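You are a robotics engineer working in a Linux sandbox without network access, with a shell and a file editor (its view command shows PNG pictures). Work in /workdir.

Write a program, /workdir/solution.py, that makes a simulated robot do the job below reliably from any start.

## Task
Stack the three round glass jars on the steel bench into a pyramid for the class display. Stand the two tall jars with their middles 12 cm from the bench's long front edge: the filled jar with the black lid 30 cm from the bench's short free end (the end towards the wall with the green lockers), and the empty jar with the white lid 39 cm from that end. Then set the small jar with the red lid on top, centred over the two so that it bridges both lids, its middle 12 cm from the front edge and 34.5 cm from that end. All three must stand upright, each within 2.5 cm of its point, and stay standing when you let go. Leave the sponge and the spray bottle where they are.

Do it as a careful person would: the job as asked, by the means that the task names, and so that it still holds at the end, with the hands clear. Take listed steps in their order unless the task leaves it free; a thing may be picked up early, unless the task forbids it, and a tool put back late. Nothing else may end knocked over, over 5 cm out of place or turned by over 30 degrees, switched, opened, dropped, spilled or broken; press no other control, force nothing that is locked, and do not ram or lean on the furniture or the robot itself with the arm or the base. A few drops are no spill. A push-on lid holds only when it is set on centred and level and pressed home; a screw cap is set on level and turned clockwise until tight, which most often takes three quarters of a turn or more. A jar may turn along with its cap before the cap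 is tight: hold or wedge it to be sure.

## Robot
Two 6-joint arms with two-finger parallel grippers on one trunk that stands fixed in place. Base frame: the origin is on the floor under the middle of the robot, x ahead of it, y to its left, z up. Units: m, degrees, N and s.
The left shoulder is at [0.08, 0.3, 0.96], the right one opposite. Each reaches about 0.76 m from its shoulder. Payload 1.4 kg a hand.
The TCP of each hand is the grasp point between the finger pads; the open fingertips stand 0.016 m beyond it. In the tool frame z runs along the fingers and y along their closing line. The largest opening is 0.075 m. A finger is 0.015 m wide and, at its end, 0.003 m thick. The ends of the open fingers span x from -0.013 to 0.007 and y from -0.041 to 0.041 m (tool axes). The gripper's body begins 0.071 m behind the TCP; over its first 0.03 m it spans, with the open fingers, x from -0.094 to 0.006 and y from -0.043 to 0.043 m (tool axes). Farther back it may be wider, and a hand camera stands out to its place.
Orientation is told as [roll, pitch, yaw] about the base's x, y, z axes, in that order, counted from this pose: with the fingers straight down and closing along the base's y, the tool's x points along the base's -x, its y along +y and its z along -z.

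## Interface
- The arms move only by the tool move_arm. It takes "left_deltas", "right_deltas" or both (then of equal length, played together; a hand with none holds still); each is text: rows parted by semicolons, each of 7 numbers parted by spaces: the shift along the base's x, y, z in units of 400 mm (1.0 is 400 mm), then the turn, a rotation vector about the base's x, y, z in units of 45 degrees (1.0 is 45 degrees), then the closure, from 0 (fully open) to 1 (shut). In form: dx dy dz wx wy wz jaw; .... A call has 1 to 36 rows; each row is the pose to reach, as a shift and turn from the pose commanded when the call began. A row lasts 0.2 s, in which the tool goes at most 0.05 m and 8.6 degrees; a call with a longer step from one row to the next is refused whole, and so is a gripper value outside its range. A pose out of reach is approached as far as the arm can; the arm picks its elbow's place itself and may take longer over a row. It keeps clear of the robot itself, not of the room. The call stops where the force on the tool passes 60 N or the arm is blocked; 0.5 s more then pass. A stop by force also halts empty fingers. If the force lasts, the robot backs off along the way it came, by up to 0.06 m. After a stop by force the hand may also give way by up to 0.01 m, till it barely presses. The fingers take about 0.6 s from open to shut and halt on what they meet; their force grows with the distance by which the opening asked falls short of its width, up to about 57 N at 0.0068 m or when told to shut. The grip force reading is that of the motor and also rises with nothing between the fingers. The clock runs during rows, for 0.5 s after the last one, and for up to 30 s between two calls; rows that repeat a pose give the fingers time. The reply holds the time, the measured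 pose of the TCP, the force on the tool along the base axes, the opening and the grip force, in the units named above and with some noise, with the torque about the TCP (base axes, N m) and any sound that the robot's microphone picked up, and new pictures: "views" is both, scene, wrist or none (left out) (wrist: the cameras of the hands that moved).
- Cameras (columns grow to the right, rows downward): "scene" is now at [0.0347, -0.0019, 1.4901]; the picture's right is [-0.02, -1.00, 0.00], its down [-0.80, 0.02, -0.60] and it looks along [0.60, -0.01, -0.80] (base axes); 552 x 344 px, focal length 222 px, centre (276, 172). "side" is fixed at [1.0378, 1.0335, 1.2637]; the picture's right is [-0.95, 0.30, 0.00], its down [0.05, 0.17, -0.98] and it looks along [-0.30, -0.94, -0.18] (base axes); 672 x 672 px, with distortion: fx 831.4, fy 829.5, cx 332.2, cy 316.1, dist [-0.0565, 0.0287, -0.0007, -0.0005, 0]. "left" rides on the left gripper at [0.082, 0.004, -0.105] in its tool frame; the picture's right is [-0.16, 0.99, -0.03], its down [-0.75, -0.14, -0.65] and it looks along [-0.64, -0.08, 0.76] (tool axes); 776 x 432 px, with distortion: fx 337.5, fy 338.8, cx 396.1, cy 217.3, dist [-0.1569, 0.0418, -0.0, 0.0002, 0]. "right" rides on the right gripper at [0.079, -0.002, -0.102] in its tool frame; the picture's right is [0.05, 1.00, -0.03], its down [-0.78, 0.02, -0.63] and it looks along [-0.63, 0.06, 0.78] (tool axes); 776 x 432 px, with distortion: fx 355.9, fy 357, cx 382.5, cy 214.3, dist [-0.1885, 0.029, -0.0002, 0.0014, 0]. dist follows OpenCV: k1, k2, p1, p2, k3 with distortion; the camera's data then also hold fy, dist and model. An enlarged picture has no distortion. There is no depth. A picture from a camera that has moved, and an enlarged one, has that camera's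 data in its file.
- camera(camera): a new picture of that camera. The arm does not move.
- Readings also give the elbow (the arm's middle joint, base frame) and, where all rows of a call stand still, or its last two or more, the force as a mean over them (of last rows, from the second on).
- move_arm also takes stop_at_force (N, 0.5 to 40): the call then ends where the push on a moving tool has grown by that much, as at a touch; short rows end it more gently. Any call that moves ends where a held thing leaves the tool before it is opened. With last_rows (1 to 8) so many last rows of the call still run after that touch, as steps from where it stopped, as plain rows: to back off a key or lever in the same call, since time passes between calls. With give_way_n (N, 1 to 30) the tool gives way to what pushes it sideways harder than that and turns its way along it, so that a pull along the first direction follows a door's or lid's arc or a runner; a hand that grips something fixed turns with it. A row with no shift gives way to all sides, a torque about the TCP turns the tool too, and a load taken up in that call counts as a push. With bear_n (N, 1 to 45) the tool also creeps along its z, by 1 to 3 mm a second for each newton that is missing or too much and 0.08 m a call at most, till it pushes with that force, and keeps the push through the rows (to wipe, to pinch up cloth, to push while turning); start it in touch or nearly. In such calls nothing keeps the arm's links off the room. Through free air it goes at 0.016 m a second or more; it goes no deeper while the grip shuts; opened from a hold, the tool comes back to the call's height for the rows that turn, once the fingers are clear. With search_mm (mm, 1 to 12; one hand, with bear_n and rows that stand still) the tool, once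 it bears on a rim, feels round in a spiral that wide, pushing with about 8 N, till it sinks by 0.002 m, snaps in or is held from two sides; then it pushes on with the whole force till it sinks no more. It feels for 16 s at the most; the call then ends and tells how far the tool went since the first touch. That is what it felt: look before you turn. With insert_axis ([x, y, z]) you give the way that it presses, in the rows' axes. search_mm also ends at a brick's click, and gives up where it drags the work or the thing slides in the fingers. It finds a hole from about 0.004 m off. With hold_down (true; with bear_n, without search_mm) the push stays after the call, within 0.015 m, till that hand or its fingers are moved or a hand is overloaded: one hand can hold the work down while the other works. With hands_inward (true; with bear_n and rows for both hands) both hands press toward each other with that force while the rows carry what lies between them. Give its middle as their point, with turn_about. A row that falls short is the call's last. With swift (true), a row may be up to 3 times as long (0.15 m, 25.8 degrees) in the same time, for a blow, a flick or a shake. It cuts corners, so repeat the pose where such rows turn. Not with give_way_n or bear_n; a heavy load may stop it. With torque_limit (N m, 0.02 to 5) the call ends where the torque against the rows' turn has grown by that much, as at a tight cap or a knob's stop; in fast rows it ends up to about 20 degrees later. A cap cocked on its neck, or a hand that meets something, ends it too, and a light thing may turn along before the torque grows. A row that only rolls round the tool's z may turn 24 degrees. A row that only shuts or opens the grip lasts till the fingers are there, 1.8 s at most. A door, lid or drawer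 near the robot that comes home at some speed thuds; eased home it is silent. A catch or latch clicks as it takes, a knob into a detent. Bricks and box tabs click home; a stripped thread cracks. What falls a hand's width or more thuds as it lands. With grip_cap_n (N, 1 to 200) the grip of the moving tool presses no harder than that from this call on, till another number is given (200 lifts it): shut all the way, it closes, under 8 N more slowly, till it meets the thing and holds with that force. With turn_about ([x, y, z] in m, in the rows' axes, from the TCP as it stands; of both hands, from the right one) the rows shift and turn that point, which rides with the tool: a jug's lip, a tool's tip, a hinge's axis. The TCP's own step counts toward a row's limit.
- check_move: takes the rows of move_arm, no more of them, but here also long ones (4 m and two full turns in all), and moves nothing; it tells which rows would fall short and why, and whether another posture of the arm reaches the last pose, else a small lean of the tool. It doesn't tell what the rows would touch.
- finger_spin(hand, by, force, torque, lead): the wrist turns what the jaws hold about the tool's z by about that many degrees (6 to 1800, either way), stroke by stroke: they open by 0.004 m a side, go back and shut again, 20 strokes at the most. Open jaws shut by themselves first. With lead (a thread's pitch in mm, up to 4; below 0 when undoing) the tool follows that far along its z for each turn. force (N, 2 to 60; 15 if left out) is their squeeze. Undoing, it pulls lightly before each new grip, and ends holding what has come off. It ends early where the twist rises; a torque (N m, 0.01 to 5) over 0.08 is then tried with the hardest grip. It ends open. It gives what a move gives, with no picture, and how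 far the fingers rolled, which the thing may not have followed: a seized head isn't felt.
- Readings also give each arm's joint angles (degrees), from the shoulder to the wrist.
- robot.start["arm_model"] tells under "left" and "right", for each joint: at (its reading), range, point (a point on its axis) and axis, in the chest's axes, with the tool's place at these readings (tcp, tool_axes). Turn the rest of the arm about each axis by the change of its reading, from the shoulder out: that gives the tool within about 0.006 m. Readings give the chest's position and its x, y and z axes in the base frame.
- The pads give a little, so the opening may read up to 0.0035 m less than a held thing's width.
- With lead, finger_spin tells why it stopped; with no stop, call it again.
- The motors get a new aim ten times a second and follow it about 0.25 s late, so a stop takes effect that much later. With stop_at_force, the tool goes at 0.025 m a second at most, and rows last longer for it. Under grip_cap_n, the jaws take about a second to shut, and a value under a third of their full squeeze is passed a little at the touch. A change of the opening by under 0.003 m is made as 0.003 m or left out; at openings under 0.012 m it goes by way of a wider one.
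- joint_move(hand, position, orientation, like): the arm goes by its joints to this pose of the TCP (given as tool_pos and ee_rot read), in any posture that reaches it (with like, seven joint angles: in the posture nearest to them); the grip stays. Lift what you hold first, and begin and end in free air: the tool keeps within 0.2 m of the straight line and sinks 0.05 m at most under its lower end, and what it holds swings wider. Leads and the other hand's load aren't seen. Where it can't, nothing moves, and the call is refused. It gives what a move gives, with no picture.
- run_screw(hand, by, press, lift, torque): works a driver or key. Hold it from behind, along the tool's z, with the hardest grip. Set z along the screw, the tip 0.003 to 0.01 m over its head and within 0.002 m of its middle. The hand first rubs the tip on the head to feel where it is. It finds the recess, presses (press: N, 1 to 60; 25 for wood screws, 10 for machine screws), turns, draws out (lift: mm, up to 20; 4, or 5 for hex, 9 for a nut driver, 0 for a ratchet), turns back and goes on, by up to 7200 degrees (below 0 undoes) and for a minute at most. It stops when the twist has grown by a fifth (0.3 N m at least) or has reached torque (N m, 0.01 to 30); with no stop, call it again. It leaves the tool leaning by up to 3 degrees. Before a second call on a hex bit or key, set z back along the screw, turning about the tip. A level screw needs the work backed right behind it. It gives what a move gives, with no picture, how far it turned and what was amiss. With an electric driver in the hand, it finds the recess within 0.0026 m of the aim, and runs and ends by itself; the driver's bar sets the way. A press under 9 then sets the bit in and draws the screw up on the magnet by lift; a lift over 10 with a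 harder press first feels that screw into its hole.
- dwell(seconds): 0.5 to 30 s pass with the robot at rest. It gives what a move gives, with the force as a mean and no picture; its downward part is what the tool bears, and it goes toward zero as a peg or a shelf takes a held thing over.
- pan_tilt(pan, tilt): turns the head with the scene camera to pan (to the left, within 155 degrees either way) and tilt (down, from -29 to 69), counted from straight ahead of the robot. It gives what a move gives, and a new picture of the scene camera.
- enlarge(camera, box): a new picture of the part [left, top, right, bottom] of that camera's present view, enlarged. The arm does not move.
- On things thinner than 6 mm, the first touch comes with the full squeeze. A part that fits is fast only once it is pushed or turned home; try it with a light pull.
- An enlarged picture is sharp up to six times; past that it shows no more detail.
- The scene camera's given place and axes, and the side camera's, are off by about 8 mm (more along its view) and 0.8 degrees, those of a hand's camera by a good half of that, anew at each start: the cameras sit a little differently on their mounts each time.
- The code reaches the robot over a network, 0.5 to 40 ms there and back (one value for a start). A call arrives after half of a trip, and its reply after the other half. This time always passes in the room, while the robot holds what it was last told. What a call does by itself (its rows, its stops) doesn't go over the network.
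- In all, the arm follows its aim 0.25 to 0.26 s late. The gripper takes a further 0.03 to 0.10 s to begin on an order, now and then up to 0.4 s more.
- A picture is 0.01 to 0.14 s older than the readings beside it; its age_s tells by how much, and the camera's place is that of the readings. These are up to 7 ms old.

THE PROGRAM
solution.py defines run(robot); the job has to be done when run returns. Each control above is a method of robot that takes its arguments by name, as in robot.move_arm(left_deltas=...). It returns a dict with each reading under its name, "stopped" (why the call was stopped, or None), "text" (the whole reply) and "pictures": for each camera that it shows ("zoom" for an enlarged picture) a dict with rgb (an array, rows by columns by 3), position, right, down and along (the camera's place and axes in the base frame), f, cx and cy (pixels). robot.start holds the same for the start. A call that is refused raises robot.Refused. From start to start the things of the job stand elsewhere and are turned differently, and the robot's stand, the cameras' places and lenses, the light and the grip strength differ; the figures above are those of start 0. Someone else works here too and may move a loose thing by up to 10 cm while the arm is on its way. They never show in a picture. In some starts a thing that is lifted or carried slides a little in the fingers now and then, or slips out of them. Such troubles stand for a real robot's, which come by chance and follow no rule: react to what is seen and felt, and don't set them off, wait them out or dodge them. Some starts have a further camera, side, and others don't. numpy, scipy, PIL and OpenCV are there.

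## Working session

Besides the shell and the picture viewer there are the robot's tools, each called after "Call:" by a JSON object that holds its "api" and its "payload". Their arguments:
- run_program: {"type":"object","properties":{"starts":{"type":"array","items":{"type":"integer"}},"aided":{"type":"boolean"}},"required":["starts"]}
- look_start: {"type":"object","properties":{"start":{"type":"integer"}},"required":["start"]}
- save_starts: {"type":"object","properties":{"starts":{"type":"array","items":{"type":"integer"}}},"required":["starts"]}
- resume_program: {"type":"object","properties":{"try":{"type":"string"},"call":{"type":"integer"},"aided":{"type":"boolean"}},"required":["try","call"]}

Start 0 reads:
t: 0.0
left_tool_pos: [0.3981, 0.2988, 0.8865]
left_ee_rot: [-0.4, -0.3, -0.3]
left_contact_force: [0.5, 0.5, 0.6]
left_torque: [0.0, 0.01, -0.01]
left_opening: 0.075
left_grip_force: 0.1
left_joint angles: [0.0, 26.7, 0.0, 93.0, 60.1, 89.6, -0.2]
left_elbow: [0.1982, 0.3, 1.196]
right_tool_pos: [0.3976, -0.2979, 0.8854]
right_ee_rot: [0.3, -0.3, 0.5]
right_contact_force: [-0.6, 0.6, -1.0]
right_torque: [0.01, 0.01, -0.01]
right_opening: 0.075
right_grip_force: 0.1
right_joint angles: [0.2, 26.6, 0.0, 93.3, 59.8, 89.7, -0.3]
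right_elbow: [0.198, -0.299, 1.196]
chest position: [0.0001, -0.0, 0.9599]
chest axes: [[1.0, 0.0, 0.0], [0.0, 1.0, 0.0], [0.0, 0.0, 1.0]]
head pan, tilt: [-1.3, 52.8]
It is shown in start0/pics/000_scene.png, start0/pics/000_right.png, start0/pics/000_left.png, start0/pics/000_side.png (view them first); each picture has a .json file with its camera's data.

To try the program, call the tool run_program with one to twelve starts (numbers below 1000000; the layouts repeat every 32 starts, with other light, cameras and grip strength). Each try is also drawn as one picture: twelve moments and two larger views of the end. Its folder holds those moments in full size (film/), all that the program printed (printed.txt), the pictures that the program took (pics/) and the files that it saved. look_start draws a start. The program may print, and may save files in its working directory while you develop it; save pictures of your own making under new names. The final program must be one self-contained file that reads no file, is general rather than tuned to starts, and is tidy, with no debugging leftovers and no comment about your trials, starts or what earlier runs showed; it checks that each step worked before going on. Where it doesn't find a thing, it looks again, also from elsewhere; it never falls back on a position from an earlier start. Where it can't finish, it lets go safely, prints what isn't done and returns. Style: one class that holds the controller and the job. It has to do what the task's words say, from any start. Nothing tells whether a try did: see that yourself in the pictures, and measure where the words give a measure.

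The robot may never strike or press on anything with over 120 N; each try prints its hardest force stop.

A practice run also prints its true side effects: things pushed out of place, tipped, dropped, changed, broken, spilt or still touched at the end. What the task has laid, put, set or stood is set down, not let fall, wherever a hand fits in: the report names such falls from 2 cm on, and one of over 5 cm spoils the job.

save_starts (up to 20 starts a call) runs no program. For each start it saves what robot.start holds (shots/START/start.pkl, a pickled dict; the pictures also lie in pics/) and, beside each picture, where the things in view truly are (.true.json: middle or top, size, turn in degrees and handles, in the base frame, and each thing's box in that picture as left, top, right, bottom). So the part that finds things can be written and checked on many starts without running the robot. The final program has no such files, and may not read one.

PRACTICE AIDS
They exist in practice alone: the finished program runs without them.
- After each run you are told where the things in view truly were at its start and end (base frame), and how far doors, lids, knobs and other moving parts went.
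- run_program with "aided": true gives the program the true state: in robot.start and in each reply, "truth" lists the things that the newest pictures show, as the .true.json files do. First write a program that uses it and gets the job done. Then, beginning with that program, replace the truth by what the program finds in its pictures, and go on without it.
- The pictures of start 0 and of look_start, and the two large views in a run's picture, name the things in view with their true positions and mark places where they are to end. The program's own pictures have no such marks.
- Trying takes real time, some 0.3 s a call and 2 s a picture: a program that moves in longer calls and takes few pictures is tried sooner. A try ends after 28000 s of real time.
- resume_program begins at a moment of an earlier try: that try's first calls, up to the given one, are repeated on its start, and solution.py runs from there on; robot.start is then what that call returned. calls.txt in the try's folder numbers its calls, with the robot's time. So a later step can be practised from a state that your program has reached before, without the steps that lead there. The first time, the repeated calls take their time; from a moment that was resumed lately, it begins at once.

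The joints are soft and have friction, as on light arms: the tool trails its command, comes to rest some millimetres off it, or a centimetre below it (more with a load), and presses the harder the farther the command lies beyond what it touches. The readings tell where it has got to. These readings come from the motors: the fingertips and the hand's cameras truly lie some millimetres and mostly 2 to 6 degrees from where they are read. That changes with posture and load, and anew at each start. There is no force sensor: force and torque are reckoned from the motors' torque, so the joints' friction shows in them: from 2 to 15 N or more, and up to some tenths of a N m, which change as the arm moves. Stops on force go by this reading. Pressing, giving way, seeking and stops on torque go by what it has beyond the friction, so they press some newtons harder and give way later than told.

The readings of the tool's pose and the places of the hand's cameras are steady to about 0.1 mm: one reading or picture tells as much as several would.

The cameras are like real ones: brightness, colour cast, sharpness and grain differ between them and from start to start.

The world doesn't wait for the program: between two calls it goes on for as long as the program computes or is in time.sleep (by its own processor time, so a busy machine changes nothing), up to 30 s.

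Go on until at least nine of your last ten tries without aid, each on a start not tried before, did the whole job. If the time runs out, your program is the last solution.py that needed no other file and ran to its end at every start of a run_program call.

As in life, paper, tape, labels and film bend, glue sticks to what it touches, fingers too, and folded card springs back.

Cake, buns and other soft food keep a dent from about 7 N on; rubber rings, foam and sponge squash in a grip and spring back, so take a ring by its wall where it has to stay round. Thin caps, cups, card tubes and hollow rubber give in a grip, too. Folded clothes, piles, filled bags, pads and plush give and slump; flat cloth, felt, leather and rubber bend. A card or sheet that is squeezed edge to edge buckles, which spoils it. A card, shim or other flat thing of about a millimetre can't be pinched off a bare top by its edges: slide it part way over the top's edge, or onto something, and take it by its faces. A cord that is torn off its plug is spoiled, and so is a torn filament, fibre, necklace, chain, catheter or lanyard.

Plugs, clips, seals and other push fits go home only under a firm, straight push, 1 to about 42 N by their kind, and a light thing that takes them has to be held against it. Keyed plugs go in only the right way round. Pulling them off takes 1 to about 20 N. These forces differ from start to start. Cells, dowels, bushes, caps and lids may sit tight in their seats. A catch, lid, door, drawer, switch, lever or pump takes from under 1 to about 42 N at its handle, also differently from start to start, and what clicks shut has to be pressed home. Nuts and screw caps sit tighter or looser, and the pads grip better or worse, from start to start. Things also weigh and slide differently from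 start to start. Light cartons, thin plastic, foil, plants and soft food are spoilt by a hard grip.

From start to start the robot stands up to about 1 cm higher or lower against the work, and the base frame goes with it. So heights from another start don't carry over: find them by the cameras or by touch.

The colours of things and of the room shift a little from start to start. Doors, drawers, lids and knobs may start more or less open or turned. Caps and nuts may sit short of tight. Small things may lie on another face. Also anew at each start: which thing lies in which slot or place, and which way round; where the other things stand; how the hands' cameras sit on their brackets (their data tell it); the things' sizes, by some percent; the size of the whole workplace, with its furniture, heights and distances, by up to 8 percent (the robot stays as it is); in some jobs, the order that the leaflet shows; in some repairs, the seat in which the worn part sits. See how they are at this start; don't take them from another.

```bash
cd /workdir; ls -laR . | head -50; cat start0/pics/*.json; nproc; free -g; python3 -c "import cv2, scipy, numpy; print(cv2.__version__, scipy.__version__, numpy.__version__)"
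```

```text
.:
total 16
drwxr-xr-x  4 agent agent 4096 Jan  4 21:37 .
drwxr-xr-x 22 root  root  4096 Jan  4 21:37 ..
drwxr-xr-x  2 agent agent 4096 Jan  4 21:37 pics
drwxr-xr-x  3 agent agent 4096 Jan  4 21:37 start0

./pics:
total 8
drwxr-xr-x 2 agent agent 4096 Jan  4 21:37 .
drwxr-xr-x 4 agent agent 4096 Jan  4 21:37 ..

./start0:
total 12
drwxr-xr-x 3 agent agent 4096 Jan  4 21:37 .
drwxr-xr-x 4 agent agent 4096 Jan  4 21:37 ..
drwxr-xr-x 2 agent agent 4096 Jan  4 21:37 pics

./start0/pics:
total 1776
drwxr-xr-x 2 agent agent   4096 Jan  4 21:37 .
drwxr-xr-x 3 agent agent   4096 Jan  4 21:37 ..
-rw-r--r-- 1 agent agent    273 Jan  1  1970 000_left.json
-rw-r--r-- 1 agent agent 469208 Jan  1  1970 000_left.png
-rw-r--r-- 1 agent agent    276 Jan  1  1970 000_right.json
-rw-r--r-- 1 agent agent 466408 Jan  1  1970 000_right.png
-rw-r--r-- 1 agent agent    197 Jan  1  1970 000_scene.json
-rw-r--r-- 1 agent agent 282326 Jan  1  1970 000_scene.png
-rw-r--r-- 1 agent agent    276 Jan  1  1970 000_side.json
-rw-r--r-- 1 agent agent 569643 Jan  1  1970 000_side.png
{"position": [0.315, 0.3044, 0.9913], "right": [0.1633, 0.9863, 0.0242], "down": [0.745, -0.1393, 0.6523], "along": [0.6468, -0.0885, -0.7575], "f": 337.5, "cx": 396.1, "cy": 217.3, "fy": 338.8, "dist": [-0.1569, 0.0418, -0.0, 0.0002, 0], "model": "radial", "age_s": 0.024}{"position": [0.3174, -0.3021, 0.9874], "right": [-0.0612, 0.9974, 0.0369], "down": [0.7733, 0.024, 0.6337], "along": [0.6312, 0.0673, -0.7727], "f": 355.9, "cx": 382.5, "cy": 214.3, "fy": 357.0, "dist": [-0.1885, 0.029, -0.0002, 0.0014, 0], "model": "radial", "age_s": 0.043}{"position": [0.0347, -0.0019, 1.4901], "right": [-0.0231, -0.9997, 0.0], "down": [-0.796, 0.0184, -0.605], "along": [0.6048, -0.014, -0.7963], "f": 221.5, "cx": 276.0, "cy":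 172.0, "age_s": 0.041}{"position": [1.0378, 1.0335, 1.2637], "right": [-0.954, 0.2999, 0.0], "down": [0.0537, 0.1708, -0.9838], "along": [-0.2951, -0.9386, -0.179], "f": 831.4, "cx": 332.2, "cy": 316.1, "fy": 829.5, "dist": [-0.0565, 0.0287, -0.0007, -0.0005, 0], "model": "radial", "age_s": 0.097}2
               total        used        free      shared  buff/cache   available
Mem:               3           0           3           0           0           3
Swap:              0           0           0
4.12.0 1.16.1 2.3.5
```

View /workdir/start0/pics/000_scene.png

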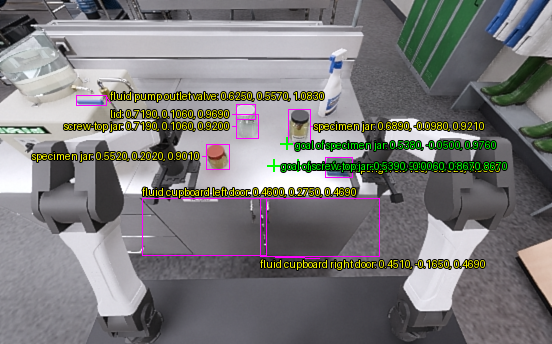

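View /workdir/start0/pics/000_right.png

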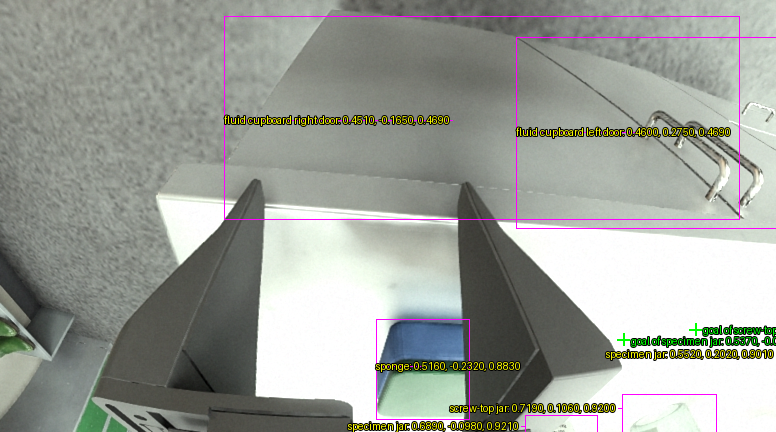

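View /workdir/start0/pics/000_left.png

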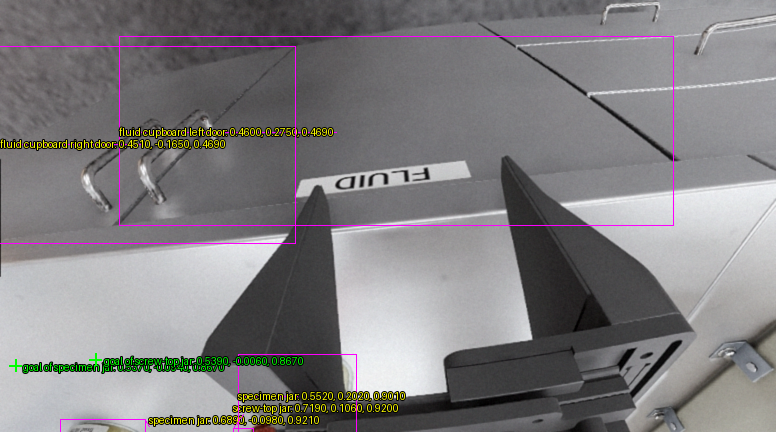

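View /workdir/start0/pics/000_side.png

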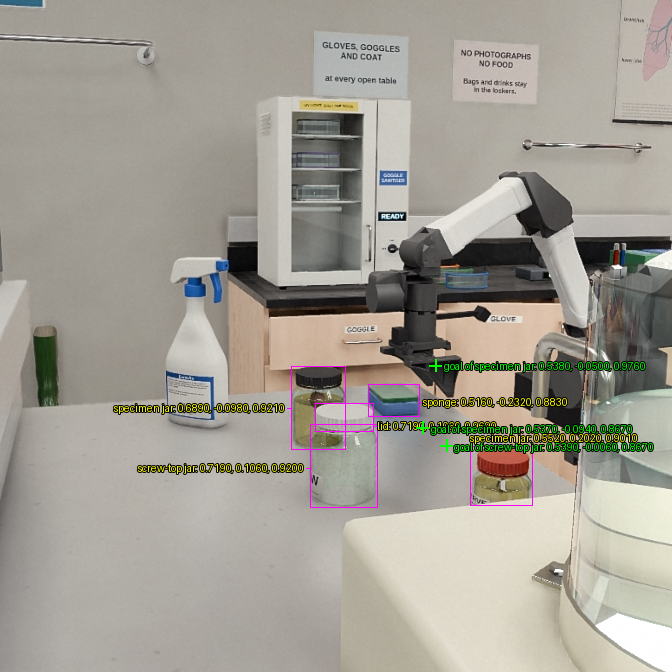

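Call:
{"api": "save_starts", "payload": {"starts": [0,1,2,3,4,5,6,7,8,9,10,11,12,13,14,15,16,17,18,19]}}

```text
shots/0: start.pkl, pics/000_scene.true.json, pics/000_right.true.json, pics/000_left.true.json, pics/000_side.true.json
shots/1: start.pkl, pics/000_scene.true.json, pics/000_right.true.json, pics/000_left.true.json, pics/000_side.true.json
shots/2: start.pkl, pics/000_scene.true.json, pics/000_right.true.json, pics/000_left.true.json, pics/000_side.true.json
shots/3: start.pkl, pics/000_scene.true.json, pics/000_right.true.json, pics/000_left.true.json, pics/000_side.true.json
shots/4: start.pkl, pics/000_scene.true.json, pics/000_right.true.json, pics/000_left.true.json, pics/000_side.true.json
shots/5: start.pkl, pics/000_scene.true.json, pics/000_right.true.json, pics/000_left.true.json, pics/000_side.true.json
shots/6: start.pkl, pics/000_scene.true.json, pics/000_right.true.json, pics/000_left.true.json, pics/000_side.true.json
shots/7: start.pkl, pics/000_scene.true.json, pics/000_right.true.json, pics/000_left.true.json, pics/000_side.true.json
shots/8: start.pkl, pics/000_scene.true.json, pics/000_right.true.json, pics/000_left.true.json, pics/000_side.true.json
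shots/9: start.pkl, pics/000_scene.true.json, pics/000_right.true.json, pics/000_left.true.json, pics/000_side.true.json
shots/10: start.pkl, pics/000_scene.true.json, pics/000_right.true.json, pics/000_left.true.json, pics/000_side.true.json
shots/11: start.pkl, pics/000_scene.true.json, pics/000_right.true.json, pics/000_left.true.json, pics/000_side.true.json
shots/12: start.pkl, pics/000_scene.true.json, pics/000_right.true.json, pics/000_left.true.json, pics/000_side.true.json
shots/13: start.pkl, pics/000_scene.true.json, pics/000_right.true.json, pics/000_left.true.json, pics/000_side.true.json
shots/14: start.pkl, pics/000_scene.true.json, pics/000_right.true.json, pics/000_left.true.json, pics/000_side.true.json
shots/15: start.pkl, pics/000_scene.true.json, pics/000_right.true.json, pics/000_left.true.json, pics/000_side.true.json
shots/16: start.pkl, pics/000_scene.true.json, pics/000_right.true.json, pics/000_left.true.json, pics/000_side.true.json
shots/17: start.pkl, pics/000_scene.true.json, pics/000_right.true.json, pics/000_left.true.json, pics/000_side.true.json
shots/18: start.pkl, pics/000_scene.true.json, pics/000_right.true.json, pics/000_left.true.json, pics/000_side.true.json
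shots/19: start.pkl, pics/000_scene.true.json, pics/000_right.true.json, pics/000_left.true.json, pics/000_side.true.json
```

```bash
cd /workdir; ls shots/0/pics; cat shots/0/pics/000_scene.true.json; echo; cat shots/0/pics/000_side.true.json; echo; python3 -c "
import pickle
d=pickle.load(open('shots/0/start.pkl','rb'))
for k,v in d.items():
    if k=='pictures':
        for c,p in v.items(): print(c,{a:(b.shape if a=='rgb' else b) for a,b in p.items()})
    else: print(k,':',v)
"
```

```text
000_left.json
000_left.png
000_left.true.json
000_right.json
000_right.png
000_right.true.json
000_scene.json
000_scene.png
000_scene.true.json
000_side.json
000_side.png
000_side.true.json
{"time_s": 0.0, "things": [{"name": "specimen jar", "centre": [0.689, -0.098, 0.921], "size": [0.079, 0.079, 0.108], "yaw": -91.0, "tilt": 0, "foot_top_z": [0.867, 0.975], "box": [288, 109, 310, 143]}, {"name": "fluid worktop", "top": [0.751, 0.048, 0.867], "size": [0.884, 0.648], "yaw": -91.0}, {"name": "screw-top jar", "centre": [0.719, 0.106, 0.92], "size": [0.082, 0.082, 0.106], "yaw": 85.0, "tilt": 0, "foot_top_z": [0.867, 0.973], "box": [236, 114, 258, 138]}, {"name": "specimen jar", "centre": [0.552, 0.202, 0.901], "size": [0.071, 0.071, 0.069], "yaw": 90.0, "tilt": 0, "foot_top_z": [0.867, 0.935], "box": [206, 144, 229, 169]}, {"name": "sponge", "centre": [0.516, -0.232, 0.883], "corners": [[0.548, -0.19, 0.87], [0.489, -0.186, 0.87], [0.484, -0.274, 0.883], [0.543, -0.278, 0.87]], "top_z": 0.898, "box": [325, 157, 352, 177]}, {"name": "lid", "centre": [0.719, 0.106, 0.969], "size": [0.07, 0.07, 0.015], "yaw": 85.0, "tilt": 0, "foot_top_z": [0.961, 0.976], "box": [236, 104, 255, 119]}, {"name": "fluid pump outlet valve", "centre": [0.625, 0.557, 1.083], "handles": [[0.622, 0.582, 1.083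]], "moves": "turns", "axis": [1.0, -0.02, 0.0], "pivot": [0.634, 0.532, 1.083], "now": -0.0, "shut_open": [0.0, 90.0], "box": [76, 95, 106, 105]}, {"name": "fluid cupboard left door", "centre": [0.46, 0.275, 0.469], "handles": [[0.412, 0.085, 0.709]], "moves": "turns", "axis": [0.0, 0.0, -1.0], "pivot": [0.456, 0.494, 0.105], "now": 0.0, "shut_open": [0.0, 100.0], "box": [142, 198, 266, 255]}, {"name": "fluid cupboard right door", "centre": [0.451, -0.165, 0.469], "handles": [[0.411, 0.026, 0.709]], "moves": "turns", "axis": [0.0, 0.0, 1.0], "pivot": [0.437, -0.384, 0.105], "now": 0.0, "shut_open": [0.0, 100.0], "box": [260, 198, 379, 256]}]}
{"time_s": 0.0, "things": [{"name": "specimen jar", "centre": [0.689, -0.098, 0.921], "size": [0.079, 0.079, 0.108], "yaw": -91.0, "tilt": 0, "foot_top_z": [0.867, 0.975], "box": [291, 366, 345, 449]}, {"name": "fluid worktop", "top": [0.751, 0.048, 0.867], "size": [0.884, 0.648], "yaw": -91.0}, {"name": "screw-top jar", "centre": [0.719, 0.106, 0.92], "size": [0.082, 0.082, 0.106], "yaw": 85.0, "tilt": 0, "foot_top_z": [0.867, 0.973], "box": [310, 424, 377, 507]}, {"name": "specimen jar", "centre": [0.552, 0.202, 0.901], "size": [0.071, 0.071, 0.069], "yaw": 90.0, "tilt": 0, "foot_top_z": [0.867, 0.935], "box": [470, 446, 532, 505]}, {"name": "sponge", "centre": [0.516, -0.232, 0.883], "corners": [[0.548, -0.19, 0.87], [0.489, -0.186, 0.87], [0.484, -0.274, 0.883], [0.543, -0.278, 0.87]], "top_z": 0.898, "box": [368, 384, 419, 416]}, {"name": "lid", "centre": [0.719, 0.106, 0.969], "size": [0.07, 0.07, 0.015], "yaw": 85.0, "tilt": 0, "foot_top_z": [0.961, 0.976], "box": [315, 403, 373, 431]}, {"name": "fluid pump outlet valve", "centre": [0.625, 0.557, 1.083], "handles": [[0.622, 0.582, 1.083]], "moves": "turns", "axis": [1.0, -0.02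, 0.0], "pivot": [0.634, 0.532, 1.083], "now": -0.0, "shut_open": [0.0, 90.0]}, {"name": "fluid cupboard left door", "centre": [0.46, 0.275, 0.469], "handles": [[0.412, 0.085, 0.709]], "moves": "turns", "axis": [0.0, 0.0, -1.0], "pivot": [0.456, 0.494, 0.105], "now": 0.0, "shut_open": [0.0, 100.0]}, {"name": "fluid cupboard right door", "centre": [0.451, -0.165, 0.469], "handles": [[0.411, 0.026, 0.709]], "moves": "turns", "axis": [0.0, 0.0, 1.0], "pivot": [0.437, -0.384, 0.105], "now": 0.0, "shut_open": [0.0, 100.0]}]}
stopped : None
text : t: 0.0
left_tool_pos: [0.3981, 0.2988, 0.8865]
left_ee_rot: [-0.4, -0.3, -0.3]
left_contact_force: [0.5, 0.5, 0.6]
left_torque: [0.0, 0.01, -0.01]
left_opening: 0.075
left_grip_force: 0.1
left_joint angles: [0.0, 26.7, 0.0, 93.0, 60.1, 89.6, -0.2]
left_elbow: [0.1982, 0.3, 1.196]
right_tool_pos: [0.3976, -0.2979, 0.8854]
right_ee_rot: [0.3, -0.3, 0.5]
right_contact_force: [-0.6, 0.6, -1.0]
right_torque: [0.01, 0.01, -0.01]
right_opening: 0.075
right_grip_force: 0.1
right_joint angles: [0.2, 26.6, 0.0, 93.3, 59.8, 89.7, -0.3]
right_elbow: [0.198, -0.299, 1.196]
chest position: [0.0001, -0.0, 0.9599]
chest axes: [[1.0, 0.0, 0.0], [0.0, 1.0, 0.0], [0.0, 0.0, 1.0]]
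head pan, tilt: [-1.3, 52.8]
t : 0.0
left_tool_pos : [0.3981, 0.2988, 0.8865]
left_ee_rot : [-0.4, -0.3, -0.3]
left_contact_force : [0.5, 0.5, 0.6]
left_torque : [0.0, 0.01, -0.01]
left_opening : 0.075
left_grip_force : 0.1
left_joint angles : [0.0, 26.7, 0.0, 93.0, 60.1, 89.6, -0.2]
left_elbow : [0.1982, 0.3, 1.196]
right_tool_pos : [0.3976, -0.2979, 0.8854]
right_ee_rot : [0.3, -0.3, 0.5]
right_contact_force : [-0.6, 0.6, -1.0]
right_torque : [0.01, 0.01, -0.01]
right_opening : 0.075
right_grip_force : 0.1
right_joint angles : [0.2, 26.6, 0.0, 93.3, 59.8, 89.7, -0.3]
right_elbow : [0.198, -0.299, 1.196]
chest position : [0.0001, -0.0, 0.9599]
chest axes : [[1.0, 0.0, 0.0], [0.0, 1.0, 0.0], [0.0, 0.0, 1.0]]
head pan, tilt : [-1.3, 52.8]
scene {'position': array([ 0.0347, -0.0019,  1.4901]), 'right': array([-0.0231, -0.9997,  0.    ]), 'down': array([-0.796 ,  0.0184, -0.605 ]), 'along': array([ 0.6048, -0.014 , -0.7963]), 'f': 221.5, 'cx': 276.0, 'cy': 172.0, 'age_s': 0.041, 'rgb': (344, 552, 3)}
right {'position': array([ 0.3174, -0.3021,  0.9874]), 'right': array([-0.0612,  0.9974,  0.0369]), 'down': array([0.7733, 0.024 , 0.6337]), 'along': array([ 0.6312,  0.0673, -0.7727]), 'f': 355.9, 'cx': 382.5, 'cy': 214.3, 'fy': 357.0, 'dist': array([-0.1885,  0.029 , -0.0002,  0.0014,  0.    ]), 'model': 'radial', 'age_s': 0.043, 'rgb': (432, 776, 3)}
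left {'position': array([0.315 , 0.3044, 0.9913]), 'right': array([0.1633, 0.9863, 0.0242]), 'down': array([ 0.745 , -0.1393,  0.6523]), 'along': array([ 0.6468, -0.0885, -0.7575]), 'f': 337.5, 'cx': 396.1, 'cy': 217.3, 'fy': 338.8, 'dist': array([-0.1569,  0.0418, -0.    ,  0.0002,  0.    ]), 'model': 'radial', 'age_s': 0.024, 'rgb': (432, 776, 3)}
side {'position': array([1.0378, 1.0335, 1.2637]), 'right': array([-0.954 ,  0.2999,  0.    ]), 'down': array([ 0.0537,  0.1708, -0.9838]), 'along': array([-0.2951, -0.9386, -0.179 ]), 'f': 831.4, 'cx': 332.2, 'cy': 316.1, 'fy': 829.5, 'dist': array([-0.0565,  0.0287, -0.0007, -0.0005,  0.    ]), 'model': 'radial', 'age_s': 0.097, 'rgb': (672, 672, 3)}
arm_model : {'left': {'at': [0.05, 26.66, 0.0, 93.0, 60.09, 89.61, -0.22], 'range': [[-148.0, 173.0], [-88.0, 118.0], [0.0, 0.0], [2.0, 175.0], [-88.0, 88.0], [2.0, 178.0], [-118.0, 118.0]], 'point': [[0.06, 0.3, -0.0409], [0.08, 0.3, 0.0], [0.08, 0.3, 0.0], [0.1985, 0.2999, 0.2359], [0.4411, 0.2997, 0.1668], [0.4809, 0.2997, 0.093], [0.4415, 0.2995, 0.0575]], 'axis': [[0.0, 0.0, -1.0], [0.0008, 1.0, 0.0], [0.0, 0.0, 0.0], [0.0008, 1.0, 0.0], [0.0008, 1.0, 0.0], [1.0, -0.0008, 0.0044], [-0.0044, 0.0068, 1.0]], 'slides': [False, False, False, False, False, False, False], 'tcp': [0.3981, 0.2988, -0.0737], 'tool_axes': [[-1.0, 0.0046, -0.0044], [0.0047, 1.0, -0.0068], [0.0044, -0.0068, -1.0]]}, 'right': {'at': [0.24, 26.55, 0.0, 93.35, 59.78, 89.67, -0.26], 'range': [[-148.0, 173.0], [-88.0, 118.0], [0.0, 0.0], [2.0, 175.0], [-88.0, 88.0], [2.0, 178.0], [-118.0, 118.0]], 'point': [[0.06, -0.3, -0.0409], [0.08, -0.2999, 0.0], [0.08, -0.2999, 0.0], [0.198, -0.2994, 0.2362], [0.4403, -0.2984, 0.166], [0.4802, -0.2982, 0.0923], [0.4409, -0.2982, 0.0567]], 'axis': [[0.0, 0.0, 1.0], [-0.0042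, 1.0, 0.0], [0.0, 0.0, 0.0], [-0.0042, 1.0, 0.0], [-0.0042, 1.0, 0.0], [-1.0, -0.0042, -0.0056], [0.0055, 0.0057, -1.0]], 'slides': [False, False, False, False, False, False, False], 'tcp': [0.3977, -0.2978, -0.0745], 'tool_axes': [[-0.9999, -0.0088, -0.0056], [-0.0088, 0.9999, 0.0057], [0.0055, 0.0057, -1.0]]}}
```

```bash
cd /workdir; mkdir -p dev; cat > dev/mont.py <<'E'
import pickle,cv2,numpy as np,sys
ims=[]
for s in range(20):
    d=pickle.load(open(f'shots/{s}/start.pkl','rb'))
    im=d['pictures']['scene']['rgb'][:,:,::-1].copy()
    cv2.putText(im,str(s),(5,20),0,0.7,(0,255,255),2)
    ims.append(im)
    print(s,list(d['pictures']),im.shape,d['head pan, tilt'],d['left_tool_pos'],d['right_tool_pos'])
for k in range(2):
    a=ims[k*12:(k+1)*12]
    while len(a)%3: a.append(np.zeros_like(ims[0]))
    cv2.imwrite(f'dev/m{k}.png',np.vstack([np.hstack(a[i:i+3]) for i in range(0,len(a),3)]))
E
python3 dev/mont.py
```

```text
0 ['scene', 'right', 'left', 'side'] (344, 552, 3) [-1.3, 52.8] [0.3981, 0.2988, 0.8865] [0.3976, -0.2979, 0.8854]
1 ['scene', 'right', 'left', 'side'] (344, 552, 3) [-14.2, 41.9] [0.3054, 0.3022, 0.8847] [0.3068, -0.3025, 0.8846]
2 ['scene', 'right', 'left', 'side'] (344, 552, 3) [15.8, 55.4] [0.3053, 0.2977, 0.8856] [0.3062, -0.3017, 0.8846]
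3 ['scene', 'right', 'left', 'side'] (344, 552, 3) [2.9, 48.4] [0.3064, 0.2998, 0.8847] [0.3057, -0.3014, 0.8839]
4 ['scene', 'right', 'left', 'side'] (344, 552, 3) [-7.3, 49.7] [0.3989, 0.3009, 0.8843] [0.306, -0.3004, 0.8844]
5 ['scene', 'right', 'left', 'side'] (344, 552, 3) [5.6, 55.6] [0.2367, 0.4626, 1.0342] [0.3056, -0.3014, 0.8844]
6 ['scene', 'right', 'left', 'side'] (344, 552, 3) [5.8, 43.1] [0.3087, 0.3004, 0.8853] [0.3056, -0.2999, 0.8844]
7 ['scene', 'right', 'left', 'side'] (344, 552, 3) [17.0, 45.9] [0.3052, 0.2999, 0.8843] [0.3058, -0.2984, 0.8845]
8 ['scene', 'right', 'left', 'side'] (344, 552, 3) [-14.6, 58.1] [0.3078, 0.2996, 0.8852] [0.3052, -0.3022, 0.8841]
9 ['scene', 'right', 'left', 'side'] (344, 552, 3) [11.5, 43.9] [0.3074, 0.2998, 0.8843] [0.3965, -0.297, 0.8841]
10 ['scene', 'right', 'left', 'side'] (344, 552, 3) [-1.8, 46.1] [0.3051, 0.3003, 0.8846] [0.3961, -0.3008, 0.8842]
11 ['scene', 'right', 'left', 'side'] (344, 552, 3) [-2.7, 55.5] [0.4005, 0.3037, 0.8975] [0.2943, -0.3793, 0.8849]
12 ['scene', 'right', 'left', 'side'] (344, 552, 3) [10.3, 46.5] [0.3056, 0.2993, 0.884] [0.3038, -0.3025, 0.8843]
13 ['scene', 'right', 'left', 'side'] (344, 552, 3) [-8.8, 58.6] [0.308, 0.3, 0.8862] [0.3084, -0.3031, 0.8849]
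14 ['scene', 'right', 'left', 'side'] (344, 552, 3) [10.0, 56.2] [0.3016, 0.3003, 0.8886] [0.3964, -0.2994, 0.8842]
15 ['scene', 'right', 'left', 'side'] (344, 552, 3) [8.4, 49.1] [0.3971, 0.3, 0.8861] [0.3975, -0.3001, 0.8854]
16 ['scene', 'right', 'left', 'side'] (344, 552, 3) [-2.9, 46.0] [0.3067, 0.3011, 0.8855] [0.305, -0.3026, 0.8845]
17 ['scene', 'right', 'left', 'side'] (344, 552, 3) [-20.3, 52.6] [0.3066, 0.297, 0.885] [0.3066, -0.2989, 0.8847]
18 ['scene', 'right', 'left', 'side'] (344, 552, 3) [5.5, 40.3] [0.3051, 0.2974, 0.8851] [0.3064, -0.3004, 0.8846]
19 ['scene', 'right', 'left', 'side'] (344, 552, 3) [7.4, 56.3] [0.3054, 0.3021, 0.8853] [0.3062, -0.3022, 0.8845]
```

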